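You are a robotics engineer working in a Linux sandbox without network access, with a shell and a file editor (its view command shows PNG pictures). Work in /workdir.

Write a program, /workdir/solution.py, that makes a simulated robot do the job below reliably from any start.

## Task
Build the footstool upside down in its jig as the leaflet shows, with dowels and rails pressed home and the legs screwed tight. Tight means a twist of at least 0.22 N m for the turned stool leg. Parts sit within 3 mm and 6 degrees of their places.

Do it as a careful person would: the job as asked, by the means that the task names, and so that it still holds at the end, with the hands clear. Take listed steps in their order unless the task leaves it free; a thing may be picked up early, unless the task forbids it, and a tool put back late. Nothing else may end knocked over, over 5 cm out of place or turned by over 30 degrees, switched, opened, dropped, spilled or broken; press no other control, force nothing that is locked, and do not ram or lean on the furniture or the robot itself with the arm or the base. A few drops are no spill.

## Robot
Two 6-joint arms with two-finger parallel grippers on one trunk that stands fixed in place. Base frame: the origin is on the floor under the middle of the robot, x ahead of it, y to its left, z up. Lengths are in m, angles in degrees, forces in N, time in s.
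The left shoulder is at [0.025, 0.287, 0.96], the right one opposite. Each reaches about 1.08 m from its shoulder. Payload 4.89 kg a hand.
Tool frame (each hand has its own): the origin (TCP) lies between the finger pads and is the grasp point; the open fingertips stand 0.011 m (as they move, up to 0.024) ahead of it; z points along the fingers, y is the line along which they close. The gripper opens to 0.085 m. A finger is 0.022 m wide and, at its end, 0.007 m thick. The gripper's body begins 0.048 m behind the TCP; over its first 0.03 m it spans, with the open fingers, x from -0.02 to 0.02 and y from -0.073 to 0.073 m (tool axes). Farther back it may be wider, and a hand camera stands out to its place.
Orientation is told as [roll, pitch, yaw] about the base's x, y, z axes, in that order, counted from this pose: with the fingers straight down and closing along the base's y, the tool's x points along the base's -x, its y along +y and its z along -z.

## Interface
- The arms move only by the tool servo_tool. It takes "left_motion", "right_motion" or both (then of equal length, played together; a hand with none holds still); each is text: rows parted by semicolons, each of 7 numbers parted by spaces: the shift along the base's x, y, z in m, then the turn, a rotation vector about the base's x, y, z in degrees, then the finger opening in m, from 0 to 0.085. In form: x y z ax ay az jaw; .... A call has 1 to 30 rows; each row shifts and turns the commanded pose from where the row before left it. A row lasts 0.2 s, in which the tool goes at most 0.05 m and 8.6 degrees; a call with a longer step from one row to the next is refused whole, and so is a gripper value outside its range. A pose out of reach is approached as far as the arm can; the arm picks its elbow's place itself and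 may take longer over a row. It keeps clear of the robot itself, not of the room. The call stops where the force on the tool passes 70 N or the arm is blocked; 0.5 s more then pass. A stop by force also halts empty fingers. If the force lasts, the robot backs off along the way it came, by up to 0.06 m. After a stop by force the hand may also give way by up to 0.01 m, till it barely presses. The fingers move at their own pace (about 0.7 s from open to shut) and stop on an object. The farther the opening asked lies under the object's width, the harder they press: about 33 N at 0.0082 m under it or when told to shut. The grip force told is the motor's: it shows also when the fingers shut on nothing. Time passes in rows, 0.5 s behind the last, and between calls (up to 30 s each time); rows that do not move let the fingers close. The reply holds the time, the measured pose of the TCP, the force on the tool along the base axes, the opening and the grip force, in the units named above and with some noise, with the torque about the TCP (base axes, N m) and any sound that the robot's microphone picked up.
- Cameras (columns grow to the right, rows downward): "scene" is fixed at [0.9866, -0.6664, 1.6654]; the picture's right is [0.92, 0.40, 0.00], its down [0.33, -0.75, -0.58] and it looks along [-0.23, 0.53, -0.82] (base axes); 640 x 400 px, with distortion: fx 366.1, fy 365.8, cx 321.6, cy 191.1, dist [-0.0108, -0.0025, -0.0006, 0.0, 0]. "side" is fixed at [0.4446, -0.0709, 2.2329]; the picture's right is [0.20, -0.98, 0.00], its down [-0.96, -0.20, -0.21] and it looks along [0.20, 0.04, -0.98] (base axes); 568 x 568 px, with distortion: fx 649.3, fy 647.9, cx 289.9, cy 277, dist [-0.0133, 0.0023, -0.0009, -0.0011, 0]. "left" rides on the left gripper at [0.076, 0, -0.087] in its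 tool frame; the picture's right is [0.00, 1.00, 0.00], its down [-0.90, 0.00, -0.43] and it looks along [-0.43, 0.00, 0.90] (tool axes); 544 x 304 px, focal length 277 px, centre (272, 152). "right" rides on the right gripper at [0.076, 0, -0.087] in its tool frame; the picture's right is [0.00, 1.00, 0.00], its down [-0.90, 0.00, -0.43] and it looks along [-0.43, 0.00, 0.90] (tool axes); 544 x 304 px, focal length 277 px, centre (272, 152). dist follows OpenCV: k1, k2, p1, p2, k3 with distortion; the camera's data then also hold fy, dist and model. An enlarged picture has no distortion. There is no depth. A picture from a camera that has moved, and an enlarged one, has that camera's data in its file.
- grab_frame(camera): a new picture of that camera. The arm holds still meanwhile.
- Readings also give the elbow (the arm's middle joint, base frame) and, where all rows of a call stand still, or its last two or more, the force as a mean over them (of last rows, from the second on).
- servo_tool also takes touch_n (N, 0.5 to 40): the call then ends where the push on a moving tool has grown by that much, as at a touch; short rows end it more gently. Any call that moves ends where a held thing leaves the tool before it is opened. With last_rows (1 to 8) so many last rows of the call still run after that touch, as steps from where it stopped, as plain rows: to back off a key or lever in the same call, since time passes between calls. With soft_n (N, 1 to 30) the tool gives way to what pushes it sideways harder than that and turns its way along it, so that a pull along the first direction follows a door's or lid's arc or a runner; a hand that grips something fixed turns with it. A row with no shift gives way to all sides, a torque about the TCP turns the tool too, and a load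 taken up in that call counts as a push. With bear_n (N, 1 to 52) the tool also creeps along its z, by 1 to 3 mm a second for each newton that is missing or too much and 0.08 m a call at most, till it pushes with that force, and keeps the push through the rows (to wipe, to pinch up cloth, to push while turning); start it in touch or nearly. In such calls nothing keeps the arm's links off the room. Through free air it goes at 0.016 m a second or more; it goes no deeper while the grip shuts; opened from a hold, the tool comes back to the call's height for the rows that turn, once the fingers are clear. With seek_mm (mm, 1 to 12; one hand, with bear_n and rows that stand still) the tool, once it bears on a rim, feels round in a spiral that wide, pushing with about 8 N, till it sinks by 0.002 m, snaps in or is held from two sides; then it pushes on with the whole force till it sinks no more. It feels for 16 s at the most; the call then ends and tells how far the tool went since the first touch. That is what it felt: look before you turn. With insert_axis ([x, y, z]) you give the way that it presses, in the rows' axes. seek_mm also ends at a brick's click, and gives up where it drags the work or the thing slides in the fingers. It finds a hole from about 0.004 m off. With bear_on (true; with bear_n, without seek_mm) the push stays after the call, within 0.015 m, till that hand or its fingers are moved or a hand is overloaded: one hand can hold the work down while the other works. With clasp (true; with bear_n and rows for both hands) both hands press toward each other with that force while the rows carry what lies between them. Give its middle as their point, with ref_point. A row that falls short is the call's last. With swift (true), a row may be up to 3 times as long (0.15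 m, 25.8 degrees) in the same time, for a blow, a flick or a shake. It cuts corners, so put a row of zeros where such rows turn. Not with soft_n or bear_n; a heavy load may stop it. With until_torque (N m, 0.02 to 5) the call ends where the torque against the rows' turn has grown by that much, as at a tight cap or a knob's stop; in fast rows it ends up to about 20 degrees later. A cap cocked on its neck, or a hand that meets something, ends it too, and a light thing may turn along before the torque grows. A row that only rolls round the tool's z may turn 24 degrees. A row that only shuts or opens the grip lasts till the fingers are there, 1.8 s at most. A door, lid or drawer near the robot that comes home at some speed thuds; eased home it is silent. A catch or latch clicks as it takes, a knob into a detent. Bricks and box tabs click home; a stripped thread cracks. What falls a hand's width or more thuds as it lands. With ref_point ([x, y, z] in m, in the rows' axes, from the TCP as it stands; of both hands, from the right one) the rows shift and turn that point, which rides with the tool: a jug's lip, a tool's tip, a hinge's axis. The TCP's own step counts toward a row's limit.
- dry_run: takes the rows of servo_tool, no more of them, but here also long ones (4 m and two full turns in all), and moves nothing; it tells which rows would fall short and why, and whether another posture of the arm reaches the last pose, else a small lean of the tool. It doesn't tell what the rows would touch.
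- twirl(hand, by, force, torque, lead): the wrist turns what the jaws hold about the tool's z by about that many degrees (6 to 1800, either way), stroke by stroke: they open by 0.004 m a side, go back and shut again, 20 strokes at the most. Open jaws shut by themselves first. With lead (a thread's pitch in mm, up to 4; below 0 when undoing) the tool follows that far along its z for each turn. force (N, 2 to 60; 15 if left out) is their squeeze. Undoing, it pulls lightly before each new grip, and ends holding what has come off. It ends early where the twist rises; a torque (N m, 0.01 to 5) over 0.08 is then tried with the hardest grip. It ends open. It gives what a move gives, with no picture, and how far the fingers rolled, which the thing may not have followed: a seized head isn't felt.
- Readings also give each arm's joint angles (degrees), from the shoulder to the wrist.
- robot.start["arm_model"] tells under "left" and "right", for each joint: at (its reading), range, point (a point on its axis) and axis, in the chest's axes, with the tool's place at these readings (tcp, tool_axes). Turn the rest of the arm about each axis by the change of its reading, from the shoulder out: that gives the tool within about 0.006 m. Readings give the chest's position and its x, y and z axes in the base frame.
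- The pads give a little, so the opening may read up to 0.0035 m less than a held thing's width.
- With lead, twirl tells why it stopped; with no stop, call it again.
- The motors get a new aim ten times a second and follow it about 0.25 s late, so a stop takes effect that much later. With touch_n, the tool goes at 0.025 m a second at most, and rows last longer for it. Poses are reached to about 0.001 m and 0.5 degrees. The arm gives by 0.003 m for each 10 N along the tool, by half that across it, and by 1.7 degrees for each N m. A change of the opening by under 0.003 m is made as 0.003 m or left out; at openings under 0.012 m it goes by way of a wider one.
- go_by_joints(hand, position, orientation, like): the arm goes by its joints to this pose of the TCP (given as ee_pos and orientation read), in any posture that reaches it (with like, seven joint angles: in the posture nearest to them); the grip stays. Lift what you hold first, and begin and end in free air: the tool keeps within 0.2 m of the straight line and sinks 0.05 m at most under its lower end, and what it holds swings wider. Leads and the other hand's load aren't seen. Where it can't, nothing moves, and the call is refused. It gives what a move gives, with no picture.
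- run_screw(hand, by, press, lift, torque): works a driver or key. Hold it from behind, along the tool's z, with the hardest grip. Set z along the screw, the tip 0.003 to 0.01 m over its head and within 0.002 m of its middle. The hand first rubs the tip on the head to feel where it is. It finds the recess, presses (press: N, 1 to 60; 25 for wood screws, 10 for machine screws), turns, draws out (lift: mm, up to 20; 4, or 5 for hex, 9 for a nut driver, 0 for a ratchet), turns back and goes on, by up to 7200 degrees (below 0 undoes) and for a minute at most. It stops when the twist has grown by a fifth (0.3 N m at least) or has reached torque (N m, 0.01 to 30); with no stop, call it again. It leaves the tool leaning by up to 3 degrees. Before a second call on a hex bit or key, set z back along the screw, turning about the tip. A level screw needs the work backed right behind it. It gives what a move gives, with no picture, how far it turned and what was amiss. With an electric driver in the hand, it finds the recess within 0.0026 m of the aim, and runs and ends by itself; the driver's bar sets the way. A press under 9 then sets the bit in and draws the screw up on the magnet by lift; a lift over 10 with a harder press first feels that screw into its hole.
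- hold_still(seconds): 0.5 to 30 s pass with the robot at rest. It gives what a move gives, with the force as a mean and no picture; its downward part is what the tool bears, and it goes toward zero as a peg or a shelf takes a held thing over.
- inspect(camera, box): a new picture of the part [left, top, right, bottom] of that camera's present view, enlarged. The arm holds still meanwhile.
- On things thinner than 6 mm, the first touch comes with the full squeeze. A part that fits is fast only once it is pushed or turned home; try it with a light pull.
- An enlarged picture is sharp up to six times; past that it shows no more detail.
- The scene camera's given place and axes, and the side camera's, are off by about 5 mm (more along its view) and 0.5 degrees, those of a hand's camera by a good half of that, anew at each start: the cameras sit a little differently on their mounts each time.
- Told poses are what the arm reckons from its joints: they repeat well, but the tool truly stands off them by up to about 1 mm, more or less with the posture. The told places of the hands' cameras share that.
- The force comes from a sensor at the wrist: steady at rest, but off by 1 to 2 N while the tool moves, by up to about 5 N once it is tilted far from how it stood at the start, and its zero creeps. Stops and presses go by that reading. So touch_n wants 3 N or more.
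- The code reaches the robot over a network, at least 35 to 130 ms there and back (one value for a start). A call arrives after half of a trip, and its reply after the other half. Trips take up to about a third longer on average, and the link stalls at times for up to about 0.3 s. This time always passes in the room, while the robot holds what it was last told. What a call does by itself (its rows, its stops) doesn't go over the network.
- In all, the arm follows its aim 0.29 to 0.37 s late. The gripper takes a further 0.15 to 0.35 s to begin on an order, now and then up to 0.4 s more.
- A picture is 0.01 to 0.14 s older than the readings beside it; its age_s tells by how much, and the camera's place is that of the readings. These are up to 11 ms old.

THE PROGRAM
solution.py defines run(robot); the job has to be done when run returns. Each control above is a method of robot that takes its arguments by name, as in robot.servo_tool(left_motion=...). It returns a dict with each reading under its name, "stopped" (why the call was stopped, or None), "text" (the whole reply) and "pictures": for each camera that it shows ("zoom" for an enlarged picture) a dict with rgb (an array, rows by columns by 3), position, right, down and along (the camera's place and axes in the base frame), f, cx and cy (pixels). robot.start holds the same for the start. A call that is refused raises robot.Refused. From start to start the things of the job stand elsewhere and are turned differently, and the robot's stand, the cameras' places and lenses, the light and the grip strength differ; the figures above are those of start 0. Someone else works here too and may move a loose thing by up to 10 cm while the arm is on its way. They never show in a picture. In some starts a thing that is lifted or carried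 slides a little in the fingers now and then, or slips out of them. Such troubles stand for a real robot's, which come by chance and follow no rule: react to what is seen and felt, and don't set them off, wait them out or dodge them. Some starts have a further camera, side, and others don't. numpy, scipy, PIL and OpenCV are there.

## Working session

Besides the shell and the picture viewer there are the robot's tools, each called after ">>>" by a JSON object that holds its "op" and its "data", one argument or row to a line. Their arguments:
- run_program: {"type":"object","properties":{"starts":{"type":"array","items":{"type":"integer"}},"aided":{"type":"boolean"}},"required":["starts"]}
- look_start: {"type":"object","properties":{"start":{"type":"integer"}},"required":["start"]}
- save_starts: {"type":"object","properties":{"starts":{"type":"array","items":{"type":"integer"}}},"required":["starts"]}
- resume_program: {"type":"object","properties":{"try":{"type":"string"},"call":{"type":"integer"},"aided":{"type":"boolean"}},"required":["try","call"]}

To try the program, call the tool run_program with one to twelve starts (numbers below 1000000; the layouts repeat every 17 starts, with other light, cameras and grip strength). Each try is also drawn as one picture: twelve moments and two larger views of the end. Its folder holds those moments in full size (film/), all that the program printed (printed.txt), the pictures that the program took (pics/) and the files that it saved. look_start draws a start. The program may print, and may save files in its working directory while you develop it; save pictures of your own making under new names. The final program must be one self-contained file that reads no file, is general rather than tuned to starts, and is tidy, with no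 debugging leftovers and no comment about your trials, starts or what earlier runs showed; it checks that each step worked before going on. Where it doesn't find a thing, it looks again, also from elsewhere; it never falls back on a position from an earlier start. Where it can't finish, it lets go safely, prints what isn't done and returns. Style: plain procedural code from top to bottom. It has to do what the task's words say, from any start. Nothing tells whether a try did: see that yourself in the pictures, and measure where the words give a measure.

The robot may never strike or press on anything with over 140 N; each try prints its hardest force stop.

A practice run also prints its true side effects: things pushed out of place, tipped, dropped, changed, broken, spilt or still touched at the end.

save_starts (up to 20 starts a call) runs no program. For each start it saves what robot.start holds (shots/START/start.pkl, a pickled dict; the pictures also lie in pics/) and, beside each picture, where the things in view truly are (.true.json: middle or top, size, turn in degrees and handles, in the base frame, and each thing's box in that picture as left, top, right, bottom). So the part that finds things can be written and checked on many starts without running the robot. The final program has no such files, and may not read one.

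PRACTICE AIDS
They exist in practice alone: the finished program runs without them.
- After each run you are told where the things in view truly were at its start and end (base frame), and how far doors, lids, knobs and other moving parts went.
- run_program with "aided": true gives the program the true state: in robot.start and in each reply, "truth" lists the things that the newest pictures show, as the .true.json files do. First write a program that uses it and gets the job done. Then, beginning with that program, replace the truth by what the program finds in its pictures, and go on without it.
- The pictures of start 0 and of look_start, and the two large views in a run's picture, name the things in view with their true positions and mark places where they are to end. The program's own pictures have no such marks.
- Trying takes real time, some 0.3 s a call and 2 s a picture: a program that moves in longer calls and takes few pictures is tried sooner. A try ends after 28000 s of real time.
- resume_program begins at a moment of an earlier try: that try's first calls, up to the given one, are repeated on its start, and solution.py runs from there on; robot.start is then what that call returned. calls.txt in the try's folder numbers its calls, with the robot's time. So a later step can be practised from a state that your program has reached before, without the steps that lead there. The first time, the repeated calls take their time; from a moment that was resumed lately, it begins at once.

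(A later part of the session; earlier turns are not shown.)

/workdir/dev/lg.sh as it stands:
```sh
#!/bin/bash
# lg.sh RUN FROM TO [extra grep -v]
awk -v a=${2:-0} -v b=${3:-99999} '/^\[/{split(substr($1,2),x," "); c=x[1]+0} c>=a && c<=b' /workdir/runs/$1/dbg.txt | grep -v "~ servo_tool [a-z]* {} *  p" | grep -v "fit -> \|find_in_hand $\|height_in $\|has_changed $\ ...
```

>>> {"op": "run_program", "data": {
  "starts": [18,19,20,21,22,23,24,25],
  "aided": true
}}

```text
start 18: the program ran to its end; ended at 1925 s after 891 calls; force stops 0; side effects: none; picture: runs/024_start18/film.png
truly, at the start (base frame, m): bored corner block middle [0.617, -0.091, 0.756], turned -112.0 degrees; bored corner block middle [0.652, -0.261, 0.756], turned -24.0 degrees; bored corner block middle [0.804, -0.246, 0.756], turned 63.0 degrees; bored corner block middle [0.987, -0.129, 0.756], turned 91.0 degrees; fluted dowel middle [0.68, -0.191, 0.755], turned 36.0 degrees; fluted dowel middle [1.005, -0.446, 0.755], turned 44.0 degrees; fluted dowel middle [0.833, -0.479, 0.755], turned -26.0 degrees; fluted dowel middle [0.977, -0.061, 0.755], turned 167.0 degrees; fluted dowel middle [0.981, -0.361, 0.755], turned -134.0 degrees; fluted dowel middle [0.933, -0.362, 0.755], turned 116.0 degrees; fluted dowel middle [0.983, -0.193, 0.755], turned 161.0 degrees; fluted dowel middle [0.723, -0.198, 0.755], turned -132.0 degrees; long stool rail middle [0.869, 0.455, 0.757], turned 151.0 degrees; long stool rail middle [0.748, 0.336, 0.757], turned -175.0 degrees; short stool rail middle [0.834, 0.211, 0.757], turned -70.0 degrees; short stool rail middle [0.851, 0.287, 0.757], turned -90.0 degrees
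truly, at the end (base frame, m): bored corner block middle [0.861, 0.102, 0.773], turned -45.0 degrees; bored corner block middle [0.861, -0.102, 0.773], turned -136.0 degrees; bored corner block middle [0.717, 0.102, 0.773], turned 44.0 degrees; bored corner block middle [0.717, -0.102, 0.773], turned 135.0 degrees; fluted dowel middle [0.889, 0.07, 0.761], turned 49.0 degrees; fluted dowel middle [0.689, 0.07, 0.761], turned 91.0 degrees; fluted dowel middle [0.749, 0.13, 0.761], turned 18.0 degrees; fluted dowel middle [0.749, -0.13, 0.761], turned -179.0 degrees; fluted dowel middle [0.689, -0.07, 0.761], turned -102.0 degrees; fluted dowel middle [0.829, -0.13, 0.761], turned 131.0 degrees; fluted dowel middle [0.889, -0.07, 0.761], turned 163.0 degrees; fluted dowel middle [0.829, 0.13, 0.761], turned -116.0 degrees; long stool rail middle [0.889, 0.0, 0.775], turned 90.0 degrees; long stool rail middle [0.689, 0.0, 0.776], turned 90.0 degrees; short stool rail middle [0.789, -0.13, 0.775], turned -90.0 degrees; short stool rail middle [0.789, 0.13, 0.775], turned -90.0 degrees
Looking again: the dowel is not where it was.
Looking again: the dowel does not go home.
The footstool is built.

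start 19: the program ran to its end; ended at 1919 s after 889 calls; force stops 0; side effects: none; picture: runs/024_start19/film.png
truly, at the start (base frame, m): bored corner block middle [0.684, -0.511, 0.756], turned 107.0 degrees; bored corner block middle [0.663, -0.262, 0.756], turned -29.0 degrees; bored corner block middle [0.775, -0.244, 0.756], turned -10.0 degrees; bored corner block middle [0.778, -0.333, 0.756], turned 177.0 degrees; fluted dowel middle [0.646, -0.143, 0.755], turned 66.0 degrees; fluted dowel middle [0.877, -0.519, 0.755], turned 1.0 degrees; fluted dowel middle [0.983, -0.454, 0.755], turned 21.0 degrees; fluted dowel middle [0.635, -0.205, 0.755], turned 95.0 degrees; fluted dowel middle [0.981, -0.347, 0.755], turned 13.0 degrees; fluted dowel middle [0.804, -0.182, 0.755], turned 75.0 degrees; fluted dowel middle [0.93, -0.509, 0.755], turned 81.0 degrees; fluted dowel middle [0.735, -0.5, 0.755], turned -148.0 degrees; long stool rail middle [0.765, 0.516, 0.757], turned 170.0 degrees; long stool rail middle [0.8, 0.368, 0.757], turned 171.0 degrees; short stool rail middle [0.99, 0.022, 0.757], turned 177.0 degrees; short stool rail middle [0.861, 0.291, 0.757], turned -83.0 degrees
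truly, at the end (base frame, m): bored corner block middle [0.863, -0.103, 0.773], turned -135.0 degrees; bored corner block middle [0.863, 0.101, 0.773], turned -45.0 degrees; bored corner block middle [0.718, 0.102, 0.773], turned 45.0 degrees; bored corner block middle [0.718, -0.102, 0.773], turned 135.0 degrees; fluted dowel middle [0.69, -0.07, 0.761], turned 153.0 degrees; fluted dowel middle [0.751, 0.13, 0.761], turned 56.0 degrees; fluted dowel middle [0.83, -0.131, 0.761], turned 37.0 degrees; fluted dowel middle [0.75, -0.13, 0.761], turned 34.0 degrees; fluted dowel middle [0.831, 0.129, 0.761], turned 44.0 degrees; fluted dowel middle [0.89, 0.069, 0.761], turned 91.0 degrees; fluted dowel middle [0.89, -0.071, 0.761], turned 90.0 degrees; fluted dowel middle [0.69, 0.07, 0.761], turned -100.0 degrees; long stool rail middle [0.69, 0.0, 0.775], turned 90.0 degrees; long stool rail middle [0.89, -0.001, 0.775], turned 90.0 degrees; short stool rail middle [0.791, 0.129, 0.775], turned 90.0 degrees; short stool rail middle [0.79, -0.131, 0.775], turned -91.0 degrees
Looking again: a dowel slipped out of the fingers.
Looking again: a dowel slipped out of the fingers.
The footstool is built.

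start 20: the program ran to its end; ended at 2268 s after 1017 calls; force stops 0; side effects: none; picture: runs/024_start20/film.png
truly, at the start (base frame, m): bored corner block middle [0.656, -0.075, 0.756], turned -135.0 degrees; bored corner block middle [1.085, -0.198, 0.756], turned -120.0 degrees; bored corner block middle [0.805, -0.085, 0.756], turned 3.0 degrees; bored corner block middle [0.773, -0.173, 0.756], turned -6.0 degrees; fluted dowel middle [0.797, -0.354, 0.755], turned 135.0 degrees; fluted dowel middle [0.863, -0.168, 0.755], turned 51.0 degrees; fluted dowel middle [0.94, 0.19, 0.755], turned 169.0 degrees; fluted dowel middle [0.875, -0.07, 0.755], turned -122.0 degrees; fluted dowel middle [0.783, -0.036, 0.755], turned -21.0 degrees; fluted dowel middle [0.877, -0.36, 0.755], turned 92.0 degrees; fluted dowel middle [0.855, -0.216, 0.755], turned 24.0 degrees; fluted dowel middle [0.957, 0.087, 0.755], turned -127.0 degrees; long stool rail middle [0.88, 0.57, 0.757], turned 0.0 degrees; long stool rail middle [0.823, 0.644, 0.757], turned -12.0 degrees; short stool rail middle [0.7, 0.503, 0.757], turned -93.0 degrees; short stool rail middle [0.743, 0.409, 0.757], turned 90.0 degrees
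truly, at the end (base frame, m): bored corner block middle [0.862, 0.251, 0.773], turned -44.0 degrees; bored corner block middle [0.717, 0.049, 0.773], turned 134.0 degrees; bored corner block middle [0.718, 0.253, 0.773], turned 45.0 degrees; bored corner block middle [0.861, 0.047, 0.773], turned -135.0 degrees; long stool rail middle [0.69, 0.151, 0.775], turned -90.0 degrees; long stool rail middle [0.89, 0.149, 0.775], turned -90.0 degrees; short stool rail middle [0.791, 0.28, 0.775], turned -90.0 degrees; short stool rail middle [0.788, 0.02, 0.775], turned 89.0 degrees; turned stool leg middle [0.72, 0.251, 0.864], turned 39.0 degrees; turned stool leg middle [0.718, 0.05, 0.864], turned -154.0 degrees; turned stool leg middle [0.861, 0.249, 0.864], turned 50.0 degrees; turned stool leg middle [0.859, 0.049, 0.864], turned -167.0 degrees
Looking again: a dowel slipped out of the fingers.
Looking again: a dowel slipped out of the fingers.
Looking again: a short rail slipped out of the fingers.
Looking again: the fingers did not close on the short rail.
The footstool is built.

start 21: the program ran to its end; ended at 2012 s after 883 calls; force stops 0; side effects: none; picture: runs/024_start21/film.png
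truly, at the start (base frame, m): bored corner block middle [0.683, -0.228, 0.756], turned 159.0 degrees; bored corner block middle [0.667, -0.398, 0.756], turned 70.0 degrees; bored corner block middle [0.787, -0.217, 0.756], turned 122.0 degrees; bored corner block middle [0.839, -0.301, 0.756], turned 1.0 degrees; fluted dowel middle [1.033, -0.393, 0.755], turned -125.0 degrees; fluted dowel middle [1.024, -0.277, 0.755], turned 119.0 degrees; fluted dowel middle [0.985, -0.506, 0.755], turned -129.0 degrees; fluted dowel middle [0.684, -0.279, 0.755], turned 123.0 degrees; fluted dowel middle [0.725, -0.39, 0.755], turned 174.0 degrees; fluted dowel middle [0.844, -0.212, 0.755], turned 144.0 degrees; fluted dowel middle [0.835, -0.348, 0.755], turned 32.0 degrees; fluted dowel middle [0.828, -0.517, 0.755], turned 103.0 degrees; long stool rail middle [0.877, 0.358, 0.757], turned -171.0 degrees; long stool rail middle [0.948, 0.488, 0.757], turned -28.0 degrees; short stool rail middle [0.92, 0.224, 0.757], turned -90.0 degrees; short stool rail middle [0.957, 0.296, 0.757], turned 87.0 degrees
truly, at the end (base frame, m): bored corner block middle [0.767, -0.102, 0.773], turned 135.0 degrees; bored corner block middle [0.912, 0.101, 0.773], turned -44.0 degrees; bored corner block middle [0.768, 0.102, 0.773], turned 44.0 degrees; bored corner block middle [0.911, -0.103, 0.773], turned -135.0 degrees; fluted dowel middle [0.88, 0.129, 0.761], turned -92.0 degrees; fluted dowel middle [0.74, 0.07, 0.761], turned 150.0 degrees; fluted dowel middle [0.739, -0.07, 0.761], turned -96.0 degrees; fluted dowel middle [0.94, 0.069, 0.761], turned 168.0 degrees; fluted dowel middle [0.879, -0.131, 0.761], turned -171.0 degrees; fluted dowel middle [0.939, -0.071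, 0.761], turned 144.0 degrees; fluted dowel middle [0.8, 0.13, 0.761], turned 18.0 degrees; fluted dowel middle [0.799, -0.13, 0.761], turned 164.0 degrees; long stool rail middle [0.739, 0.0, 0.775], turned 90.0 degrees; long stool rail middle [0.939, -0.001, 0.775], turned -90.0 degrees; short stool rail middle [0.839, -0.131, 0.775], turned -90.0 degrees; short stool rail middle [0.84, 0.129, 0.775], turned 90.0 degrees
The footstool is built.

start 22: the program ran to its end; ended at 2127 s after 955 calls; force stops 0; side effects: none; picture: runs/024_start22/film.png
truly, at the start (base frame, m): bored corner block middle [0.629, -0.25, 0.756], turned 83.0 degrees; bored corner block middle [0.638, -0.394, 0.756], turned 162.0 degrees; bored corner block middle [0.768, -0.178, 0.756], turned 16.0 degrees; bored corner block middle [0.731, -0.27, 0.756], turned 0.0 degrees; fluted dowel middle [0.861, -0.218, 0.755], turned 117.0 degrees; fluted dowel middle [0.676, -0.178, 0.755], turned -98.0 degrees; fluted dowel middle [0.975, -0.056, 0.755], turned 26.0 degrees; fluted dowel middle [0.954, -0.448, 0.755], turned -122.0 degrees; fluted dowel middle [0.979, 0.108, 0.755], turned -33.0 degrees; fluted dowel middle [0.885, -0.137, 0.755], turned -152.0 degrees; fluted dowel middle [0.797, -0.425, 0.755], turned -79.0 degrees; fluted dowel middle [0.682, -0.312, 0.755], turned 21.0 degrees; long stool rail middle [0.734, 0.392, 0.757], turned 167.0 degrees; long stool rail middle [0.798, 0.503, 0.757], turned 0.0 degrees; short stool rail middle [0.875, 0.269, 0.757], turned 82.0 degrees; short stool rail middle [0.72, 0.32, 0.757], turned 91.0 degrees
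truly, at the end (base frame, m): bored corner block middle [0.862, 0.151, 0.773], turned -45.0 degrees; bored corner block middle [0.862, -0.053, 0.773], turned -135.0 degrees; bored corner block middle [0.717, 0.152, 0.773], turned 45.0 degrees; bored corner block middle [0.718, -0.053, 0.773], turned 135.0 degrees; fluted dowel middle [0.69, 0.119, 0.761], turned 146.0 degrees; fluted dowel middle [0.89, 0.119, 0.761], turned -65.0 degrees; fluted dowel middle [0.69, -0.021, 0.761], turned 39.0 degrees; fluted dowel middle [0.89, -0.021, 0.761], turned -92.0 degrees; fluted dowel middle [0.83, 0.179, 0.761], turned -32.0 degrees; fluted dowel middle [0.75, -0.081, 0.761], turned -137.0 degrees; fluted dowel middle [0.75, 0.179, 0.761], turned -106.0 degrees; fluted dowel middle [0.83, -0.081, 0.761], turned 37.0 degrees; long stool rail middle [0.69, 0.049, 0.775], turned 90.0 degrees; long stool rail middle [0.89, 0.049, 0.775], turned -90.0 degrees; short stool rail middle [0.79, -0.081, 0.775], turned 90.0 degrees; short stool rail middle [0.79, 0.179, 0.775], turned 89.0 degrees
Looking again: a short rail slipped out of the fingers.
Looking again: a leg slipped out of the fingers.
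Looking again: a leg slipped out of the fingers.
Looking again: the right arm did not get through: stopped in row 5 (right hand): the held thing left the tool; the commanded pose is now the measured one.
Looking again: a leg slipped out of the fingers.
The footstool is built.

start 23: the program ran to its end; ended at 2287 s after 970 calls; force stops 0; side effects: none; picture: runs/024_start23/film.png
truly, at the start (base frame, m): bored corner block middle [0.677, -0.115, 0.756], turned -158.0 degrees; bored corner block middle [0.619, -0.22, 0.756], turned -55.0 degrees; bored corner block middle [0.794, -0.396, 0.756], turned -91.0 degrees; bored corner block middle [0.793, -0.147, 0.756], turned -136.0 degrees; fluted dowel middle [0.946, -0.009, 0.755], turned -2.0 degrees; fluted dowel middle [0.807, -0.045, 0.755], turned 29.0 degrees; fluted dowel middle [0.864, -0.184, 0.755], turned -39.0 degrees; fluted dowel middle [0.887, -0.366, 0.755], turned -102.0 degrees; fluted dowel middle [0.946, 0.169, 0.755], turned 60.0 degrees; fluted dowel middle [0.9, -0.319, 0.755], turned -69.0 degrees; fluted dowel middle [0.784, -0.078, 0.755], turned 164.0 degrees; fluted dowel middle [0.678, -0.295, 0.755], turned 144.0 degrees; long stool rail middle [0.918, 0.575, 0.757], turned 13.0 degrees; long stool rail middle [0.813, 0.485, 0.757], turned 177.0 degrees; short stool rail middle [0.768, 0.383, 0.757], turned -94.0 degrees; short stool rail middle [0.86, 0.43, 0.757], turned -94.0 degrees
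truly, at the end (base frame, m): bored corner block middle [0.717, 0.252, 0.773], turned 45.0 degrees; bored corner block middle [0.862, 0.252, 0.773], turned -45.0 degrees; bored corner block middle [0.861, 0.047, 0.773], turned -135.0 degrees; bored corner block middle [0.717, 0.048, 0.773], turned 135.0 degrees; fluted dowel middle [0.749, 0.02, 0.761], turned 14.0 degrees; fluted dowel middle [0.889, 0.219, 0.761], turned 45.0 degrees; fluted dowel middle [0.829, 0.02, 0.761], turned -27.0 degrees; fluted dowel middle [0.889, 0.079, 0.761], turned -99.0 degrees; fluted dowel middle [0.749, 0.28, 0.761], turned 57.0 degrees; fluted dowel middle [0.689, 0.22, 0.761], turned -55.0 degrees; fluted dowel middle [0.829, 0.279, 0.761], turned -165.0 degrees; fluted dowel middle [0.689, 0.08, 0.761], turned 113.0 degrees; long stool rail middle [0.889, 0.149, 0.775], turned -90.0 degrees; long stool rail middle [0.689, 0.15, 0.775], turned 90.0 degrees; short stool rail middle [0.789, 0.28, 0.775], turned -90.0 degrees; short stool rail middle [0.789, 0.02, 0.775], turned -90.0 degrees
Looking again: a dowel slipped out of the fingers.
Looking again: a dowel slipped out of the fingers.
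Looking again: the dowel is not where it was.
Looking again: the dowel is not where it was.
Looking again: the fingers did not close on the short rail.
The footstool is built.

start 24: the program ran to its end; ended at 2530 s after 1085 calls; force stops 0; side effects: none; picture: runs/024_start24/film.png
truly, at the start (base frame, m): bored corner block middle [0.664, -0.064, 0.756], turned -29.0 degrees; bored corner block middle [0.916, -0.403, 0.756], turned 157.0 degrees; bored corner block middle [1.099, -0.163, 0.756], turned -71.0 degrees; bored corner block middle [0.836, -0.134, 0.756], turned -76.0 degrees; fluted dowel middle [0.769, -0.34, 0.755], turned 118.0 degrees; fluted dowel middle [0.773, -0.098, 0.755], turned 24.0 degrees; fluted dowel middle [0.76, -0.2, 0.755], turned -8.0 degrees; fluted dowel middle [0.805, -0.055, 0.755], turned 83.0 degrees; fluted dowel middle [0.935, 0.164, 0.755], turned -6.0 degrees; fluted dowel middle [0.996, -0.06, 0.755], turned 149.0 degrees; fluted dowel middle [0.891, -0.048, 0.755], turned 119.0 degrees; fluted dowel middle [0.966, -0.341, 0.755], turned -103.0 degrees; long stool rail middle [0.787, 0.581, 0.757], turned -10.0 degrees; long stool rail middle [0.85, 0.477, 0.757], turned 3.0 degrees; short stool rail middle [0.814, 0.373, 0.757], turned -95.0 degrees; short stool rail middle [0.863, 0.421, 0.757], turned -91.0 degrees
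truly, at the end (base frame, m): bored corner block middle [0.863, 0.253, 0.773], turned -45.0 degrees; bored corner block middle [0.863, 0.048, 0.773], turned -135.0 degrees; bored corner block middle [0.719, 0.049, 0.773], turned 135.0 degrees; bored corner block middle [0.718, 0.253, 0.773], turned 45.0 degrees; fluted dowel middle [0.691, 0.221, 0.761], turned 165.0 degrees; fluted dowel middle [0.831, 0.281, 0.761], turned 63.0 degrees; fluted dowel middle [0.751, 0.281, 0.761], turned 41.0 degrees; fluted dowel middle [0.891, 0.221, 0.761], turned 100.0 degrees; fluted dowel middle [0.891, 0.081, 0.761], turned -7.0 degrees; fluted dowel middle [0.75, 0.021, 0.761], turned 120.0 degrees; fluted dowel middle [0.691, 0.081, 0.761], turned 135.0 degrees; fluted dowel middle [0.83, 0.021, 0.761], turned -74.0 degrees; long stool rail middle [0.891, 0.151, 0.775], turned -90.0 degrees; long stool rail middle [0.691, 0.151, 0.775], turned -90.0 degrees; short stool rail middle [0.791, 0.281, 0.775], turned -90.0 degrees; short stool rail middle [0.79, 0.021, 0.775], turned -90.0 degrees
Looking again: a dowel slipped out of the fingers.
Looking again: the fingers met something on the way.
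Looking again: a leg slipped out of the fingers.
Looking again: the leg does not come tight.
The footstool is built.

start 25: the program ran to its end; ended at 1962 s after 882 calls; force stops 0; side effects: none; picture: runs/024_start25/film.png
truly, at the start (base frame, m): bored corner block middle [0.617, -0.032, 0.756], turned 118.0 degrees; bored corner block middle [0.656, -0.194, 0.756], turned -162.0 degrees; bored corner block middle [1.031, -0.067, 0.756], turned 152.0 degrees; bored corner block middle [0.781, -0.152, 0.756], turned 22.0 degrees; fluted dowel middle [0.71, -0.086, 0.755], turned 156.0 degrees; fluted dowel middle [0.911, -0.412, 0.755], turned -45.0 degrees; fluted dowel middle [0.821, -0.069, 0.767], turned -118.0 degrees; fluted dowel middle [0.928, -0.375, 0.755], turned -41.0 degrees; fluted dowel middle [0.866, -0.271, 0.755], turned -85.0 degrees; fluted dowel middle [1.006, -0.15, 0.755], turned 166.0 degrees; fluted dowel middle [0.941, -0.049, 0.755], turned -8.0 degrees; fluted dowel middle [0.859, -0.111, 0.755], turned 18.0 degrees; long stool rail middle [0.86, 0.587, 0.757], turned 1.0 degrees; long stool rail middle [0.743, 0.466, 0.757], turned 7.0 degrees; short stool rail middle [0.997, 0.084, 0.757], turned 176.0 degrees; short stool rail middle [0.827, 0.403, 0.757], turned -91.0 degrees
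truly, at the end (base frame, m): bored corner block middle [0.717, 0.203, 0.773], turned 45.0 degrees; bored corner block middle [0.862, 0.201, 0.773], turned -45.0 degrees; bored corner block middle [0.717, -0.002, 0.773], turned 135.0 degrees; bored corner block middle [0.861, -0.003, 0.773], turned -135.0 degrees; fluted dowel middle [0.89, 0.169, 0.761], turned -172.0 degrees; fluted dowel middle [0.75, 0.23, 0.761], turned 1.0 degrees; fluted dowel middle [0.83, 0.23, 0.761], turned -102.0 degrees; fluted dowel middle [0.69, 0.17, 0.761], turned -25.0 degrees; fluted dowel middle [0.829, -0.03, 0.761], turned -84.0 degrees; fluted dowel middle [0.749, -0.03, 0.761], turned 135.0 degrees; fluted dowel middle [0.889, 0.029, 0.761], turned 11.0 degrees; fluted dowel middle [0.689, 0.03, 0.761], turned 34.0 degrees; long stool rail middle [0.889, 0.099, 0.775], turned -90.0 degrees; long stool rail middle [0.689, 0.1, 0.775], turned -90.0 degrees; short stool rail middle [0.79, 0.23, 0.775], turned -90.0 degrees; short stool rail middle [0.789, -0.03, 0.775], turned -90.0 degrees
The footstool is built.
```

```bash
cd /workdir; for s in 18 19 20 21 22 23 24 25; do echo "== $s: $(grep -E 'twist_on ->|is_home -> .*leg' runs/024_start$s/dbg.txt | sed -E 's/.*twist_on -> /t/; s/.*is_home -> (True|False) leg\([^)]*\) z\[[^]]*\] ?/ \1 /; s/ tilt.*/|/' | tr '\n' ' ' | cut -c1-600)"; done; grep -n "TROUBLE" runs/024_start2[24]/dbg.txt runs/024_start18/dbg.txt | cut -c1-170
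```

```text
== 18: t0.29 t0.27 t0.23 t0.04 t0.28 t0.38 t0.41 t0.01  True  t0.34 t0.34 t0.38 t-0.01  True  t0.3 t0.36 t0.37 t-0.01  True  t0.3 t0.34 t0.33 t-0.03  True  
== 19: t0.33 t0.37 t0.43 t-0.01  True  t0.29 t0.34 t0.39 t-0.01  True  t0.29 t0.38 t0.43 t-0.0  True  t0.29 t0.34 t0.42 t0.01 t0.37 t0.3 t0.27 t0.01 t0.36 t0.32 t0.28 t-0.0  True  
== 20: t0.3 t0.37 t0.4 t-0.01  True truth(640.0,-292.0,815.0)| t0.18 t0.11 t0.17 t0.0 t0.23 t0.29 t0.35 t-0.02  True truth(720.0,251.0,864.0)| t0.27 t0.37 t0.38 t0.02  True truth(720.0,251.0,864.0)| t0.17 t0.18 t0.23 t0.0 t0.22 t0.34 t0.42 t0.0  True truth(720.0,251.0,864.0)| 
== 21: t0.43 t0.47 t0.5 t0.06  True  t0.35 t0.37 t0.37 t0.06 t0.45 t0.41 t0.49 t0.08  True  t0.43 t0.45 t0.44 t-0.02  True  t0.22 t0.22 t0.19 t-0.02 t0.35 t0.36 t0.41 t-0.01  True  
== 22: t0.33 t0.39 t0.43 t0.04  True  t0.25 t0.37 t0.44 t-0.05  True  t0.28 t0.32 t0.41 t0.04 t0.4 t0.49 t0.56 t0.04  True  t0.32 t0.34 t0.38 t-0.03  True  
== 23: t0.31 t0.36 t0.41 t-0.01  True  t0.29 t0.35 t0.39 t-0.01  True  t0.25 t0.29 t0.36 t0.01 t0.48 t0.44 t0.35 t-0.01  True  t0.42 t0.39 t0.35 t-0.0  True  
== 24: t0.35 t0.43 t0.39 t-0.04  True  t0.22 t0.33 t0.39 t0.01 t0.23 t0.21 t0.12 t-0.02 t0.18 t0.19 t0.22 t0.01 t0.16 t0.2 t0.26 t-0.0 t0.2 t0.11 t0.21 t-0.0 t0.15 t0.23 t0.23 t0.0 t0.17 t0.19 t0.24 t-0.01 t0.2 t0.21 t0.26 t0.02 t0.17 t0.18 t0.25 t0.01 t0.24 t0.29 t0.2 t0.0 t0.44 t0.38 t0.31 t0.0  True  t0.24 t0.24 t0.36 t0.0 t0.28 t0.36 t0.47 t0.0  True  t0.49 t0.5 t0.4 t0.01  True  
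== 25: t0.28 t0.32 t0.37 t-0.03  True  t0.32 t0.35 t0.4 t-0.02  True  t0.32 t0.37 t0.36 t-0.04  True  t0.19 t0.24 t0.29 t-0.03 t0.32 t0.37 t0.45 t-0.05  True  
runs/024_start22/dbg.txt:694:[440 t=902 cpu=145] pick TROUBLE a short rail slipped out of the fingers
runs/024_start22/dbg.txt:1364:[847 t=1863 cpu=164] set_in TROUBLE a leg slipped out of the fingers
runs/024_start22/dbg.txt:1385:[862 t=1900 cpu=167] pick TROUBLE a leg slipped out of the fingers
runs/024_start22/dbg.txt:1390:[863 t=1902 cpu=167] look_again TROUBLE the right arm did not get through: stopped in row 5 (right hand): the held thing left the tool; the 
runs/024_start22/dbg.txt:1413:[878 t=1932 cpu=170] set_in TROUBLE a leg slipped out of the fingers
runs/024_start24/dbg.txt:128:[95 t=240 cpu=44] set_in TROUBLE a dowel slipped out of the fingers
runs/024_start24/dbg.txt:716:[459 t=997 cpu=104] pick TROUBLE the fingers met something on the way
runs/024_start24/dbg.txt:1076:[651 t=1453 cpu=163]   put_down TROUBLE a leg slipped out of the fingers
runs/024_start24/dbg.txt:1077:[651 t=1453 cpu=163] stand_aside TROUBLE a leg slipped out of the fingers
runs/024_start24/dbg.txt:1461:[908 t=2069 cpu=181] screw_tight TROUBLE the leg does not come tight
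runs/024_start18/dbg.txt:294:[191 t=397 cpu=29] pick TROUBLE the dowel is not where it was
```

```bash
cd /workdir && W=190 dev/lg.sh 024_start24 835 990 "height_in\|take_stock\|stool_views\|post_watcher\|touch_n': 5\|twist_on\|find_in_hand" | head -70; W=190 dev/lg.sh 024_start22 835 900 "height_in\|take_stock\|stool_views\|post_watcher\|touch_n': 5\|twist_on\|find_in_hand" | head -50
```

```text
[835 t=1938]   ~ left {'until_torque': 0.25}   p (718.8,50.4,934.3) F (-4.7,-0.4,3.5) M [-0.04 -0.03  0.03] w (28.8)
[839 t=1956]   ~ left {'until_torque': 0.25}   p (719.9,50.1,934.6) F (-0.2,0.7,3.6) M [-0.04  0.04  0.04] w (28.8)
[843 t=1972]   ~ left {'until_torque': 0.25}   p (719.9,50.1,934.5) F (-0.5,0.4,3.1) M [-0.06 -0.03  0.02] w (28.8)
[847 t=1986]   ~ left {'until_torque': 0.25} STOP:row 14: the torque grew by the amount asked; the commanded pose is now the measured one  p (720.0,49.9,934.9) F (-0.3,0.5,0.9) M [-0.05 -0.0
[854 t=1997]   ~ left {'until_torque': 0.25} STOP:row 2: the torque grew by the amount asked; the commanded pose is now the measured one  p (720.2,50.6,935.5) F (-0.1,0.5,0.3) M [-0.02 -0.01
[861 t=2007]   ~ left {'until_torque': 0.25} STOP:row 2: the torque grew by the amount asked; the commanded pose is now the measured one  p (720.3,50.8,935.6) F (0.0,0.4,0.4) M [-0.04 -0.01 
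[868 t=2016]   ~ left {'until_torque': 0.25} STOP:row 2: the torque grew by the amount asked; the commanded pose is now the measured one  p (719.7,50.1,935.6) F (-1.6,-0.5,0.4) M [ 0.01 -0.0
[875 t=2025]   ~ left {'until_torque': 0.25} STOP:row 2: the torque grew by the amount asked; the commanded pose is now the measured one  p (720.0,50.4,935.6) F (0.3,0.5,0.7) M [-0.06  0.05 
[882 t=2034]   ~ left {'until_torque': 0.25} STOP:row 2: the torque grew by the amount asked; the commanded pose is now the measured one  p (720.1,50.5,935.6) F (0.1,0.3,0.7) M [-0.03 -0.03 
[889 t=2044]   ~ left {'until_torque': 0.25} STOP:row 2: the torque grew by the amount asked; the commanded pose is now the measured one  p (720.1,50.6,935.6) F (0.0,0.4,0.8) M [-0.04 -0.01 
[896 t=2053]   ~ left {'until_torque': 0.25} STOP:row 2: the torque grew by the amount asked; the commanded pose is now the measured one  p (720.1,50.7,935.7) F (0.2,0.4,0.1) M [-0.04 -0.01 
[903 t=2063]   ~ left {'until_torque': 0.25} STOP:row 2: the torque grew by the amount asked; the commanded pose is now the measured one  p (720.2,50.7,935.7) F (0.0,0.2,0.4) M [-0.05  0.   
[908 t=2069] screw_tight TROUBLE the leg does not come tight
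[908 t=2069] clear_hands 
[909 t=2072]   ~ left {'touch_n': 10}   p (720.3,50.7,984.4) F (-0.1,0.4,-0.2) M [-0.07  0.03  0.  ] w (40.3)
[909 t=2072] look_again (720.1,50.4,869.0)
[918 t=2092] look_again -> missing []
   
[918 t=2092] === STEP {'dowel': 8, 'long rail': 2, 'short rail': 2, 'block': 4, 'leg': 1}
[918 t=2092] screw_tight 
[924 t=2102]   ~ left {'until_torque': 0.25} STOP:row 2: the torque grew by the amount asked; the commanded pose is now the measured one  p (720.0,50.5,936.1) F (-0.7,0.8,0.6) M [-0.03  0.01
[931 t=2111]   ~ left {'until_torque': 0.25} STOP:row 2: the torque grew by the amount asked; the commanded pose is now the measured one  p (719.9,50.5,936.0) F (-0.2,0.3,0.6) M [-0.02 -0.06
[939 t=2124] is_home -> True leg(720.5,50.8,864.0) z[-0. -0.  1.] 
[939 t=2124] === STEP {'dowel': 8, 'long rail': 2, 'short rail': 2, 'block': 4, 'leg': 2}
[939 t=2124] pick left leg(661.9,-274.6,814.8) z[-0. -0.  1.]  grip(cost 0.6 tilt 15 p(-6.0,-0.0,67.5) lean 0) cost 1.1 goal (720.8,250.8,864.0)
[946 t=2144] pick -> width (29.2) look s0.36 n20 moved (-1.4,-0.3,0.1)
[946 t=2144] set_in leg (720.8,250.8,864.0)
[959 t=2172]   ~ left {'touch_n': 8} STOP:row 15: touch  p (714.1,254.9,936.3) F (0.0,0.1,0.5) M [-0.05 -0.01  0.02] w (29.2)
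[963 t=2176] set_in -> leg(720.8,251.3,866.8) z[-0. -0.  1.] 
[963 t=2176] screw_tight 
[969 t=2192]   ~ left {'until_torque': 0.25}   p (720.3,251.2,934.9) F (0.2,-0.1,3.6) M [-0.05  0.07  0.03] w (29.2)
[973 t=2208]   ~ left {'until_torque': 0.25}   p (720.1,251.3,935.1) F (0.2,0.2,3.2) M [-0.08  0.04  0.03] w (29.2)
[977 t=2224]   ~ left {'until_torque': 0.25}   p (720.3,251.2,934.4) F (0.0,0.1,-0.1) M [-0.03 -0.01  0.01] w (29.2)
[981 t=2241]   ~ left {'until_torque': 0.25}   p (720.4,251.3,934.5) F (0.1,0.1,0.3) M [-0.05 -0.03  0.01] w (29.2)
[985 t=2257]   ~ left {'until_torque': 0.25}   p (720.4,251.3,934.9) F (0.1,-0.1,2.9) M [-0.03  0.    0.04] w (29.2)
[989 t=2273]   ~ left {'until_torque': 0.25}   p (720.3,251.5,934.9) F (0.0,0.1,3.2) M [-0.05 -0.02  0.04] w (29.2)
[839 t=1841] is_home -> True leg(719.3,148.7,863.8) z[0. 0. 1.] 
[839 t=1841] === STEP {'dowel': 8, 'long rail': 2, 'short rail': 2, 'block': 4, 'leg': 3}
[839 t=1841] pick right leg(928.7,-259.3,781.8) z[ 0.014  1.    -0.   ]  grip(cost 2.6 tilt 75 p(-14.5,-0.0,11.0) lean 0) cost 5.3 goal (719.7,-51.3,863.8)
[846 t=1860] pick -> width (32.8) look s0.80 n112 moved (-0.3,-0.4,0.1)
[846 t=1860] set_in leg (719.7,-51.3,863.8)
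[847 t=1863]   ~ right {} STOP:row 12: the held thing left the tool; the commanded pose is now the measured one  p (802.5,-166.5,862.7) F (-1.7,-1.5,-0.9) M [ 0.21 -0.16 -0.21] w (0.0)
[847 t=1863] set_in TROUBLE a leg slipped out of the fingers
[847 t=1863] clear_hands 
[847 t=1863] look_again (797.1,-169.0,845.2)
[856 t=1881] look_again -> missing []
   leg(736.3,-285.4,756.7) z[-0.895  0.445 -0.031] 
[856 t=1881] === STEP {'dowel': 8, 'long rail': 2, 'short rail': 2, 'block': 4, 'leg': 3}
[856 t=1881] pick right leg(736.3,-285.4,756.7) z[-0.895  0.445 -0.031]  grip(cost 1.6 tilt 30 p(-11.7,0.0,71.2) lean 0) cost 3.6 goal (720.6,-51.2,863.6)
[862 t=1900]   ~ right {} STOP:row 4: the held thing left the tool; the commanded pose is now the measured one  p (672.7,-252.6,789.0) F (-0.4,-0.9,8.3) M [0.29 0.13 0.19] w (0.0)
[862 t=1900] pick TROUBLE a leg slipped out of the fingers
[862 t=1900] clear_hands 
[862 t=1900] look_again (736.2,-284.4,780.4)
[863 t=1902]   ~ right {} STOP:row 5: the held thing left the tool; the commanded pose is now the measured one  p (733.2,-204.0,808.7) F (-0.2,-0.9,2.8) M [0.29 0.18 0.13] w (0.0)
[863 t=1902] look_again TROUBLE the right arm did not get through: row 5: the held thing left the tool; the commanded pose is now the measured one
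[863 t=1902] clear_hands 
[863 t=1902] look_again (733.2,-204.0,808.7)
[871 t=1914] look_again -> missing []
   leg(756.7,-269.1,756.7) z[-0.876  0.48  -0.032] 
[871 t=1914] === STEP {'dowel': 8, 'long rail': 2, 'short rail': 2, 'block': 4, 'leg': 3}
[871 t=1914] pick right leg(756.7,-269.1,756.7) z[-0.876  0.48  -0.032]  grip(cost 1.6 tilt 30 p(-11.7,0.0,71.2) lean 0) cost 3.6 goal (720.4,-50.7,863.5)
[877 t=1931] pick -> width (28.8) look s0.79 n122 moved (-0.0,-0.1,0.2)
[877 t=1931] set_in leg (720.4,-50.7,863.5)
[878 t=1932]   ~ right {} STOP:row 5: the held thing left the tool; the commanded pose is now the measured one  p (705.0,-223.9,821.6) F (-0.5,-1.3,2.8) M [0.32 0.2  0.18] w (0.0)
[878 t=1932] set_in TROUBLE a leg slipped out of the fingers
[878 t=1932] clear_hands 
[878 t=1932] look_again (766.5,-258.6,809.6)
[886 t=1944] look_again -> missing []
   leg(757.1,-247.4,756.6) z[-0.89   0.456 -0.031] 
[886 t=1944] === STEP {'dowel': 8, 'long rail': 2, 'short rail': 2, 'block': 4, 'leg': 3}
[886 t=1944] pick right leg(757.1,-247.4,756.6) z[-0.89   0.456 -0.031]  grip(cost 1.6 tilt 30 p(-11.7,0.0,71.2) lean 0) cost 3.6 goal (720.3,-51.0,863.8)
[892 t=1961] pick -> width (29.2) look s0.79 n122 moved (-0.0,0.1,0.2)
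[892 t=1961] set_in leg (720.3,-51.0,863.8)
```

```bash
cd /workdir; ls; wc -l src/*.py
```

```text
data
dev
pics
runs
shots
solution.py
src
start0
v
   243 src/10_geometry.py
   340 src/20_robot.py
   101 src/30_views.py
   167 src/40_fitting.py
   257 src/50_finding.py
   136 src/55_stock.py
   378 src/60_planning.py
   287 src/70_handling.py
   124 src/80_run.py
  2033 total
```

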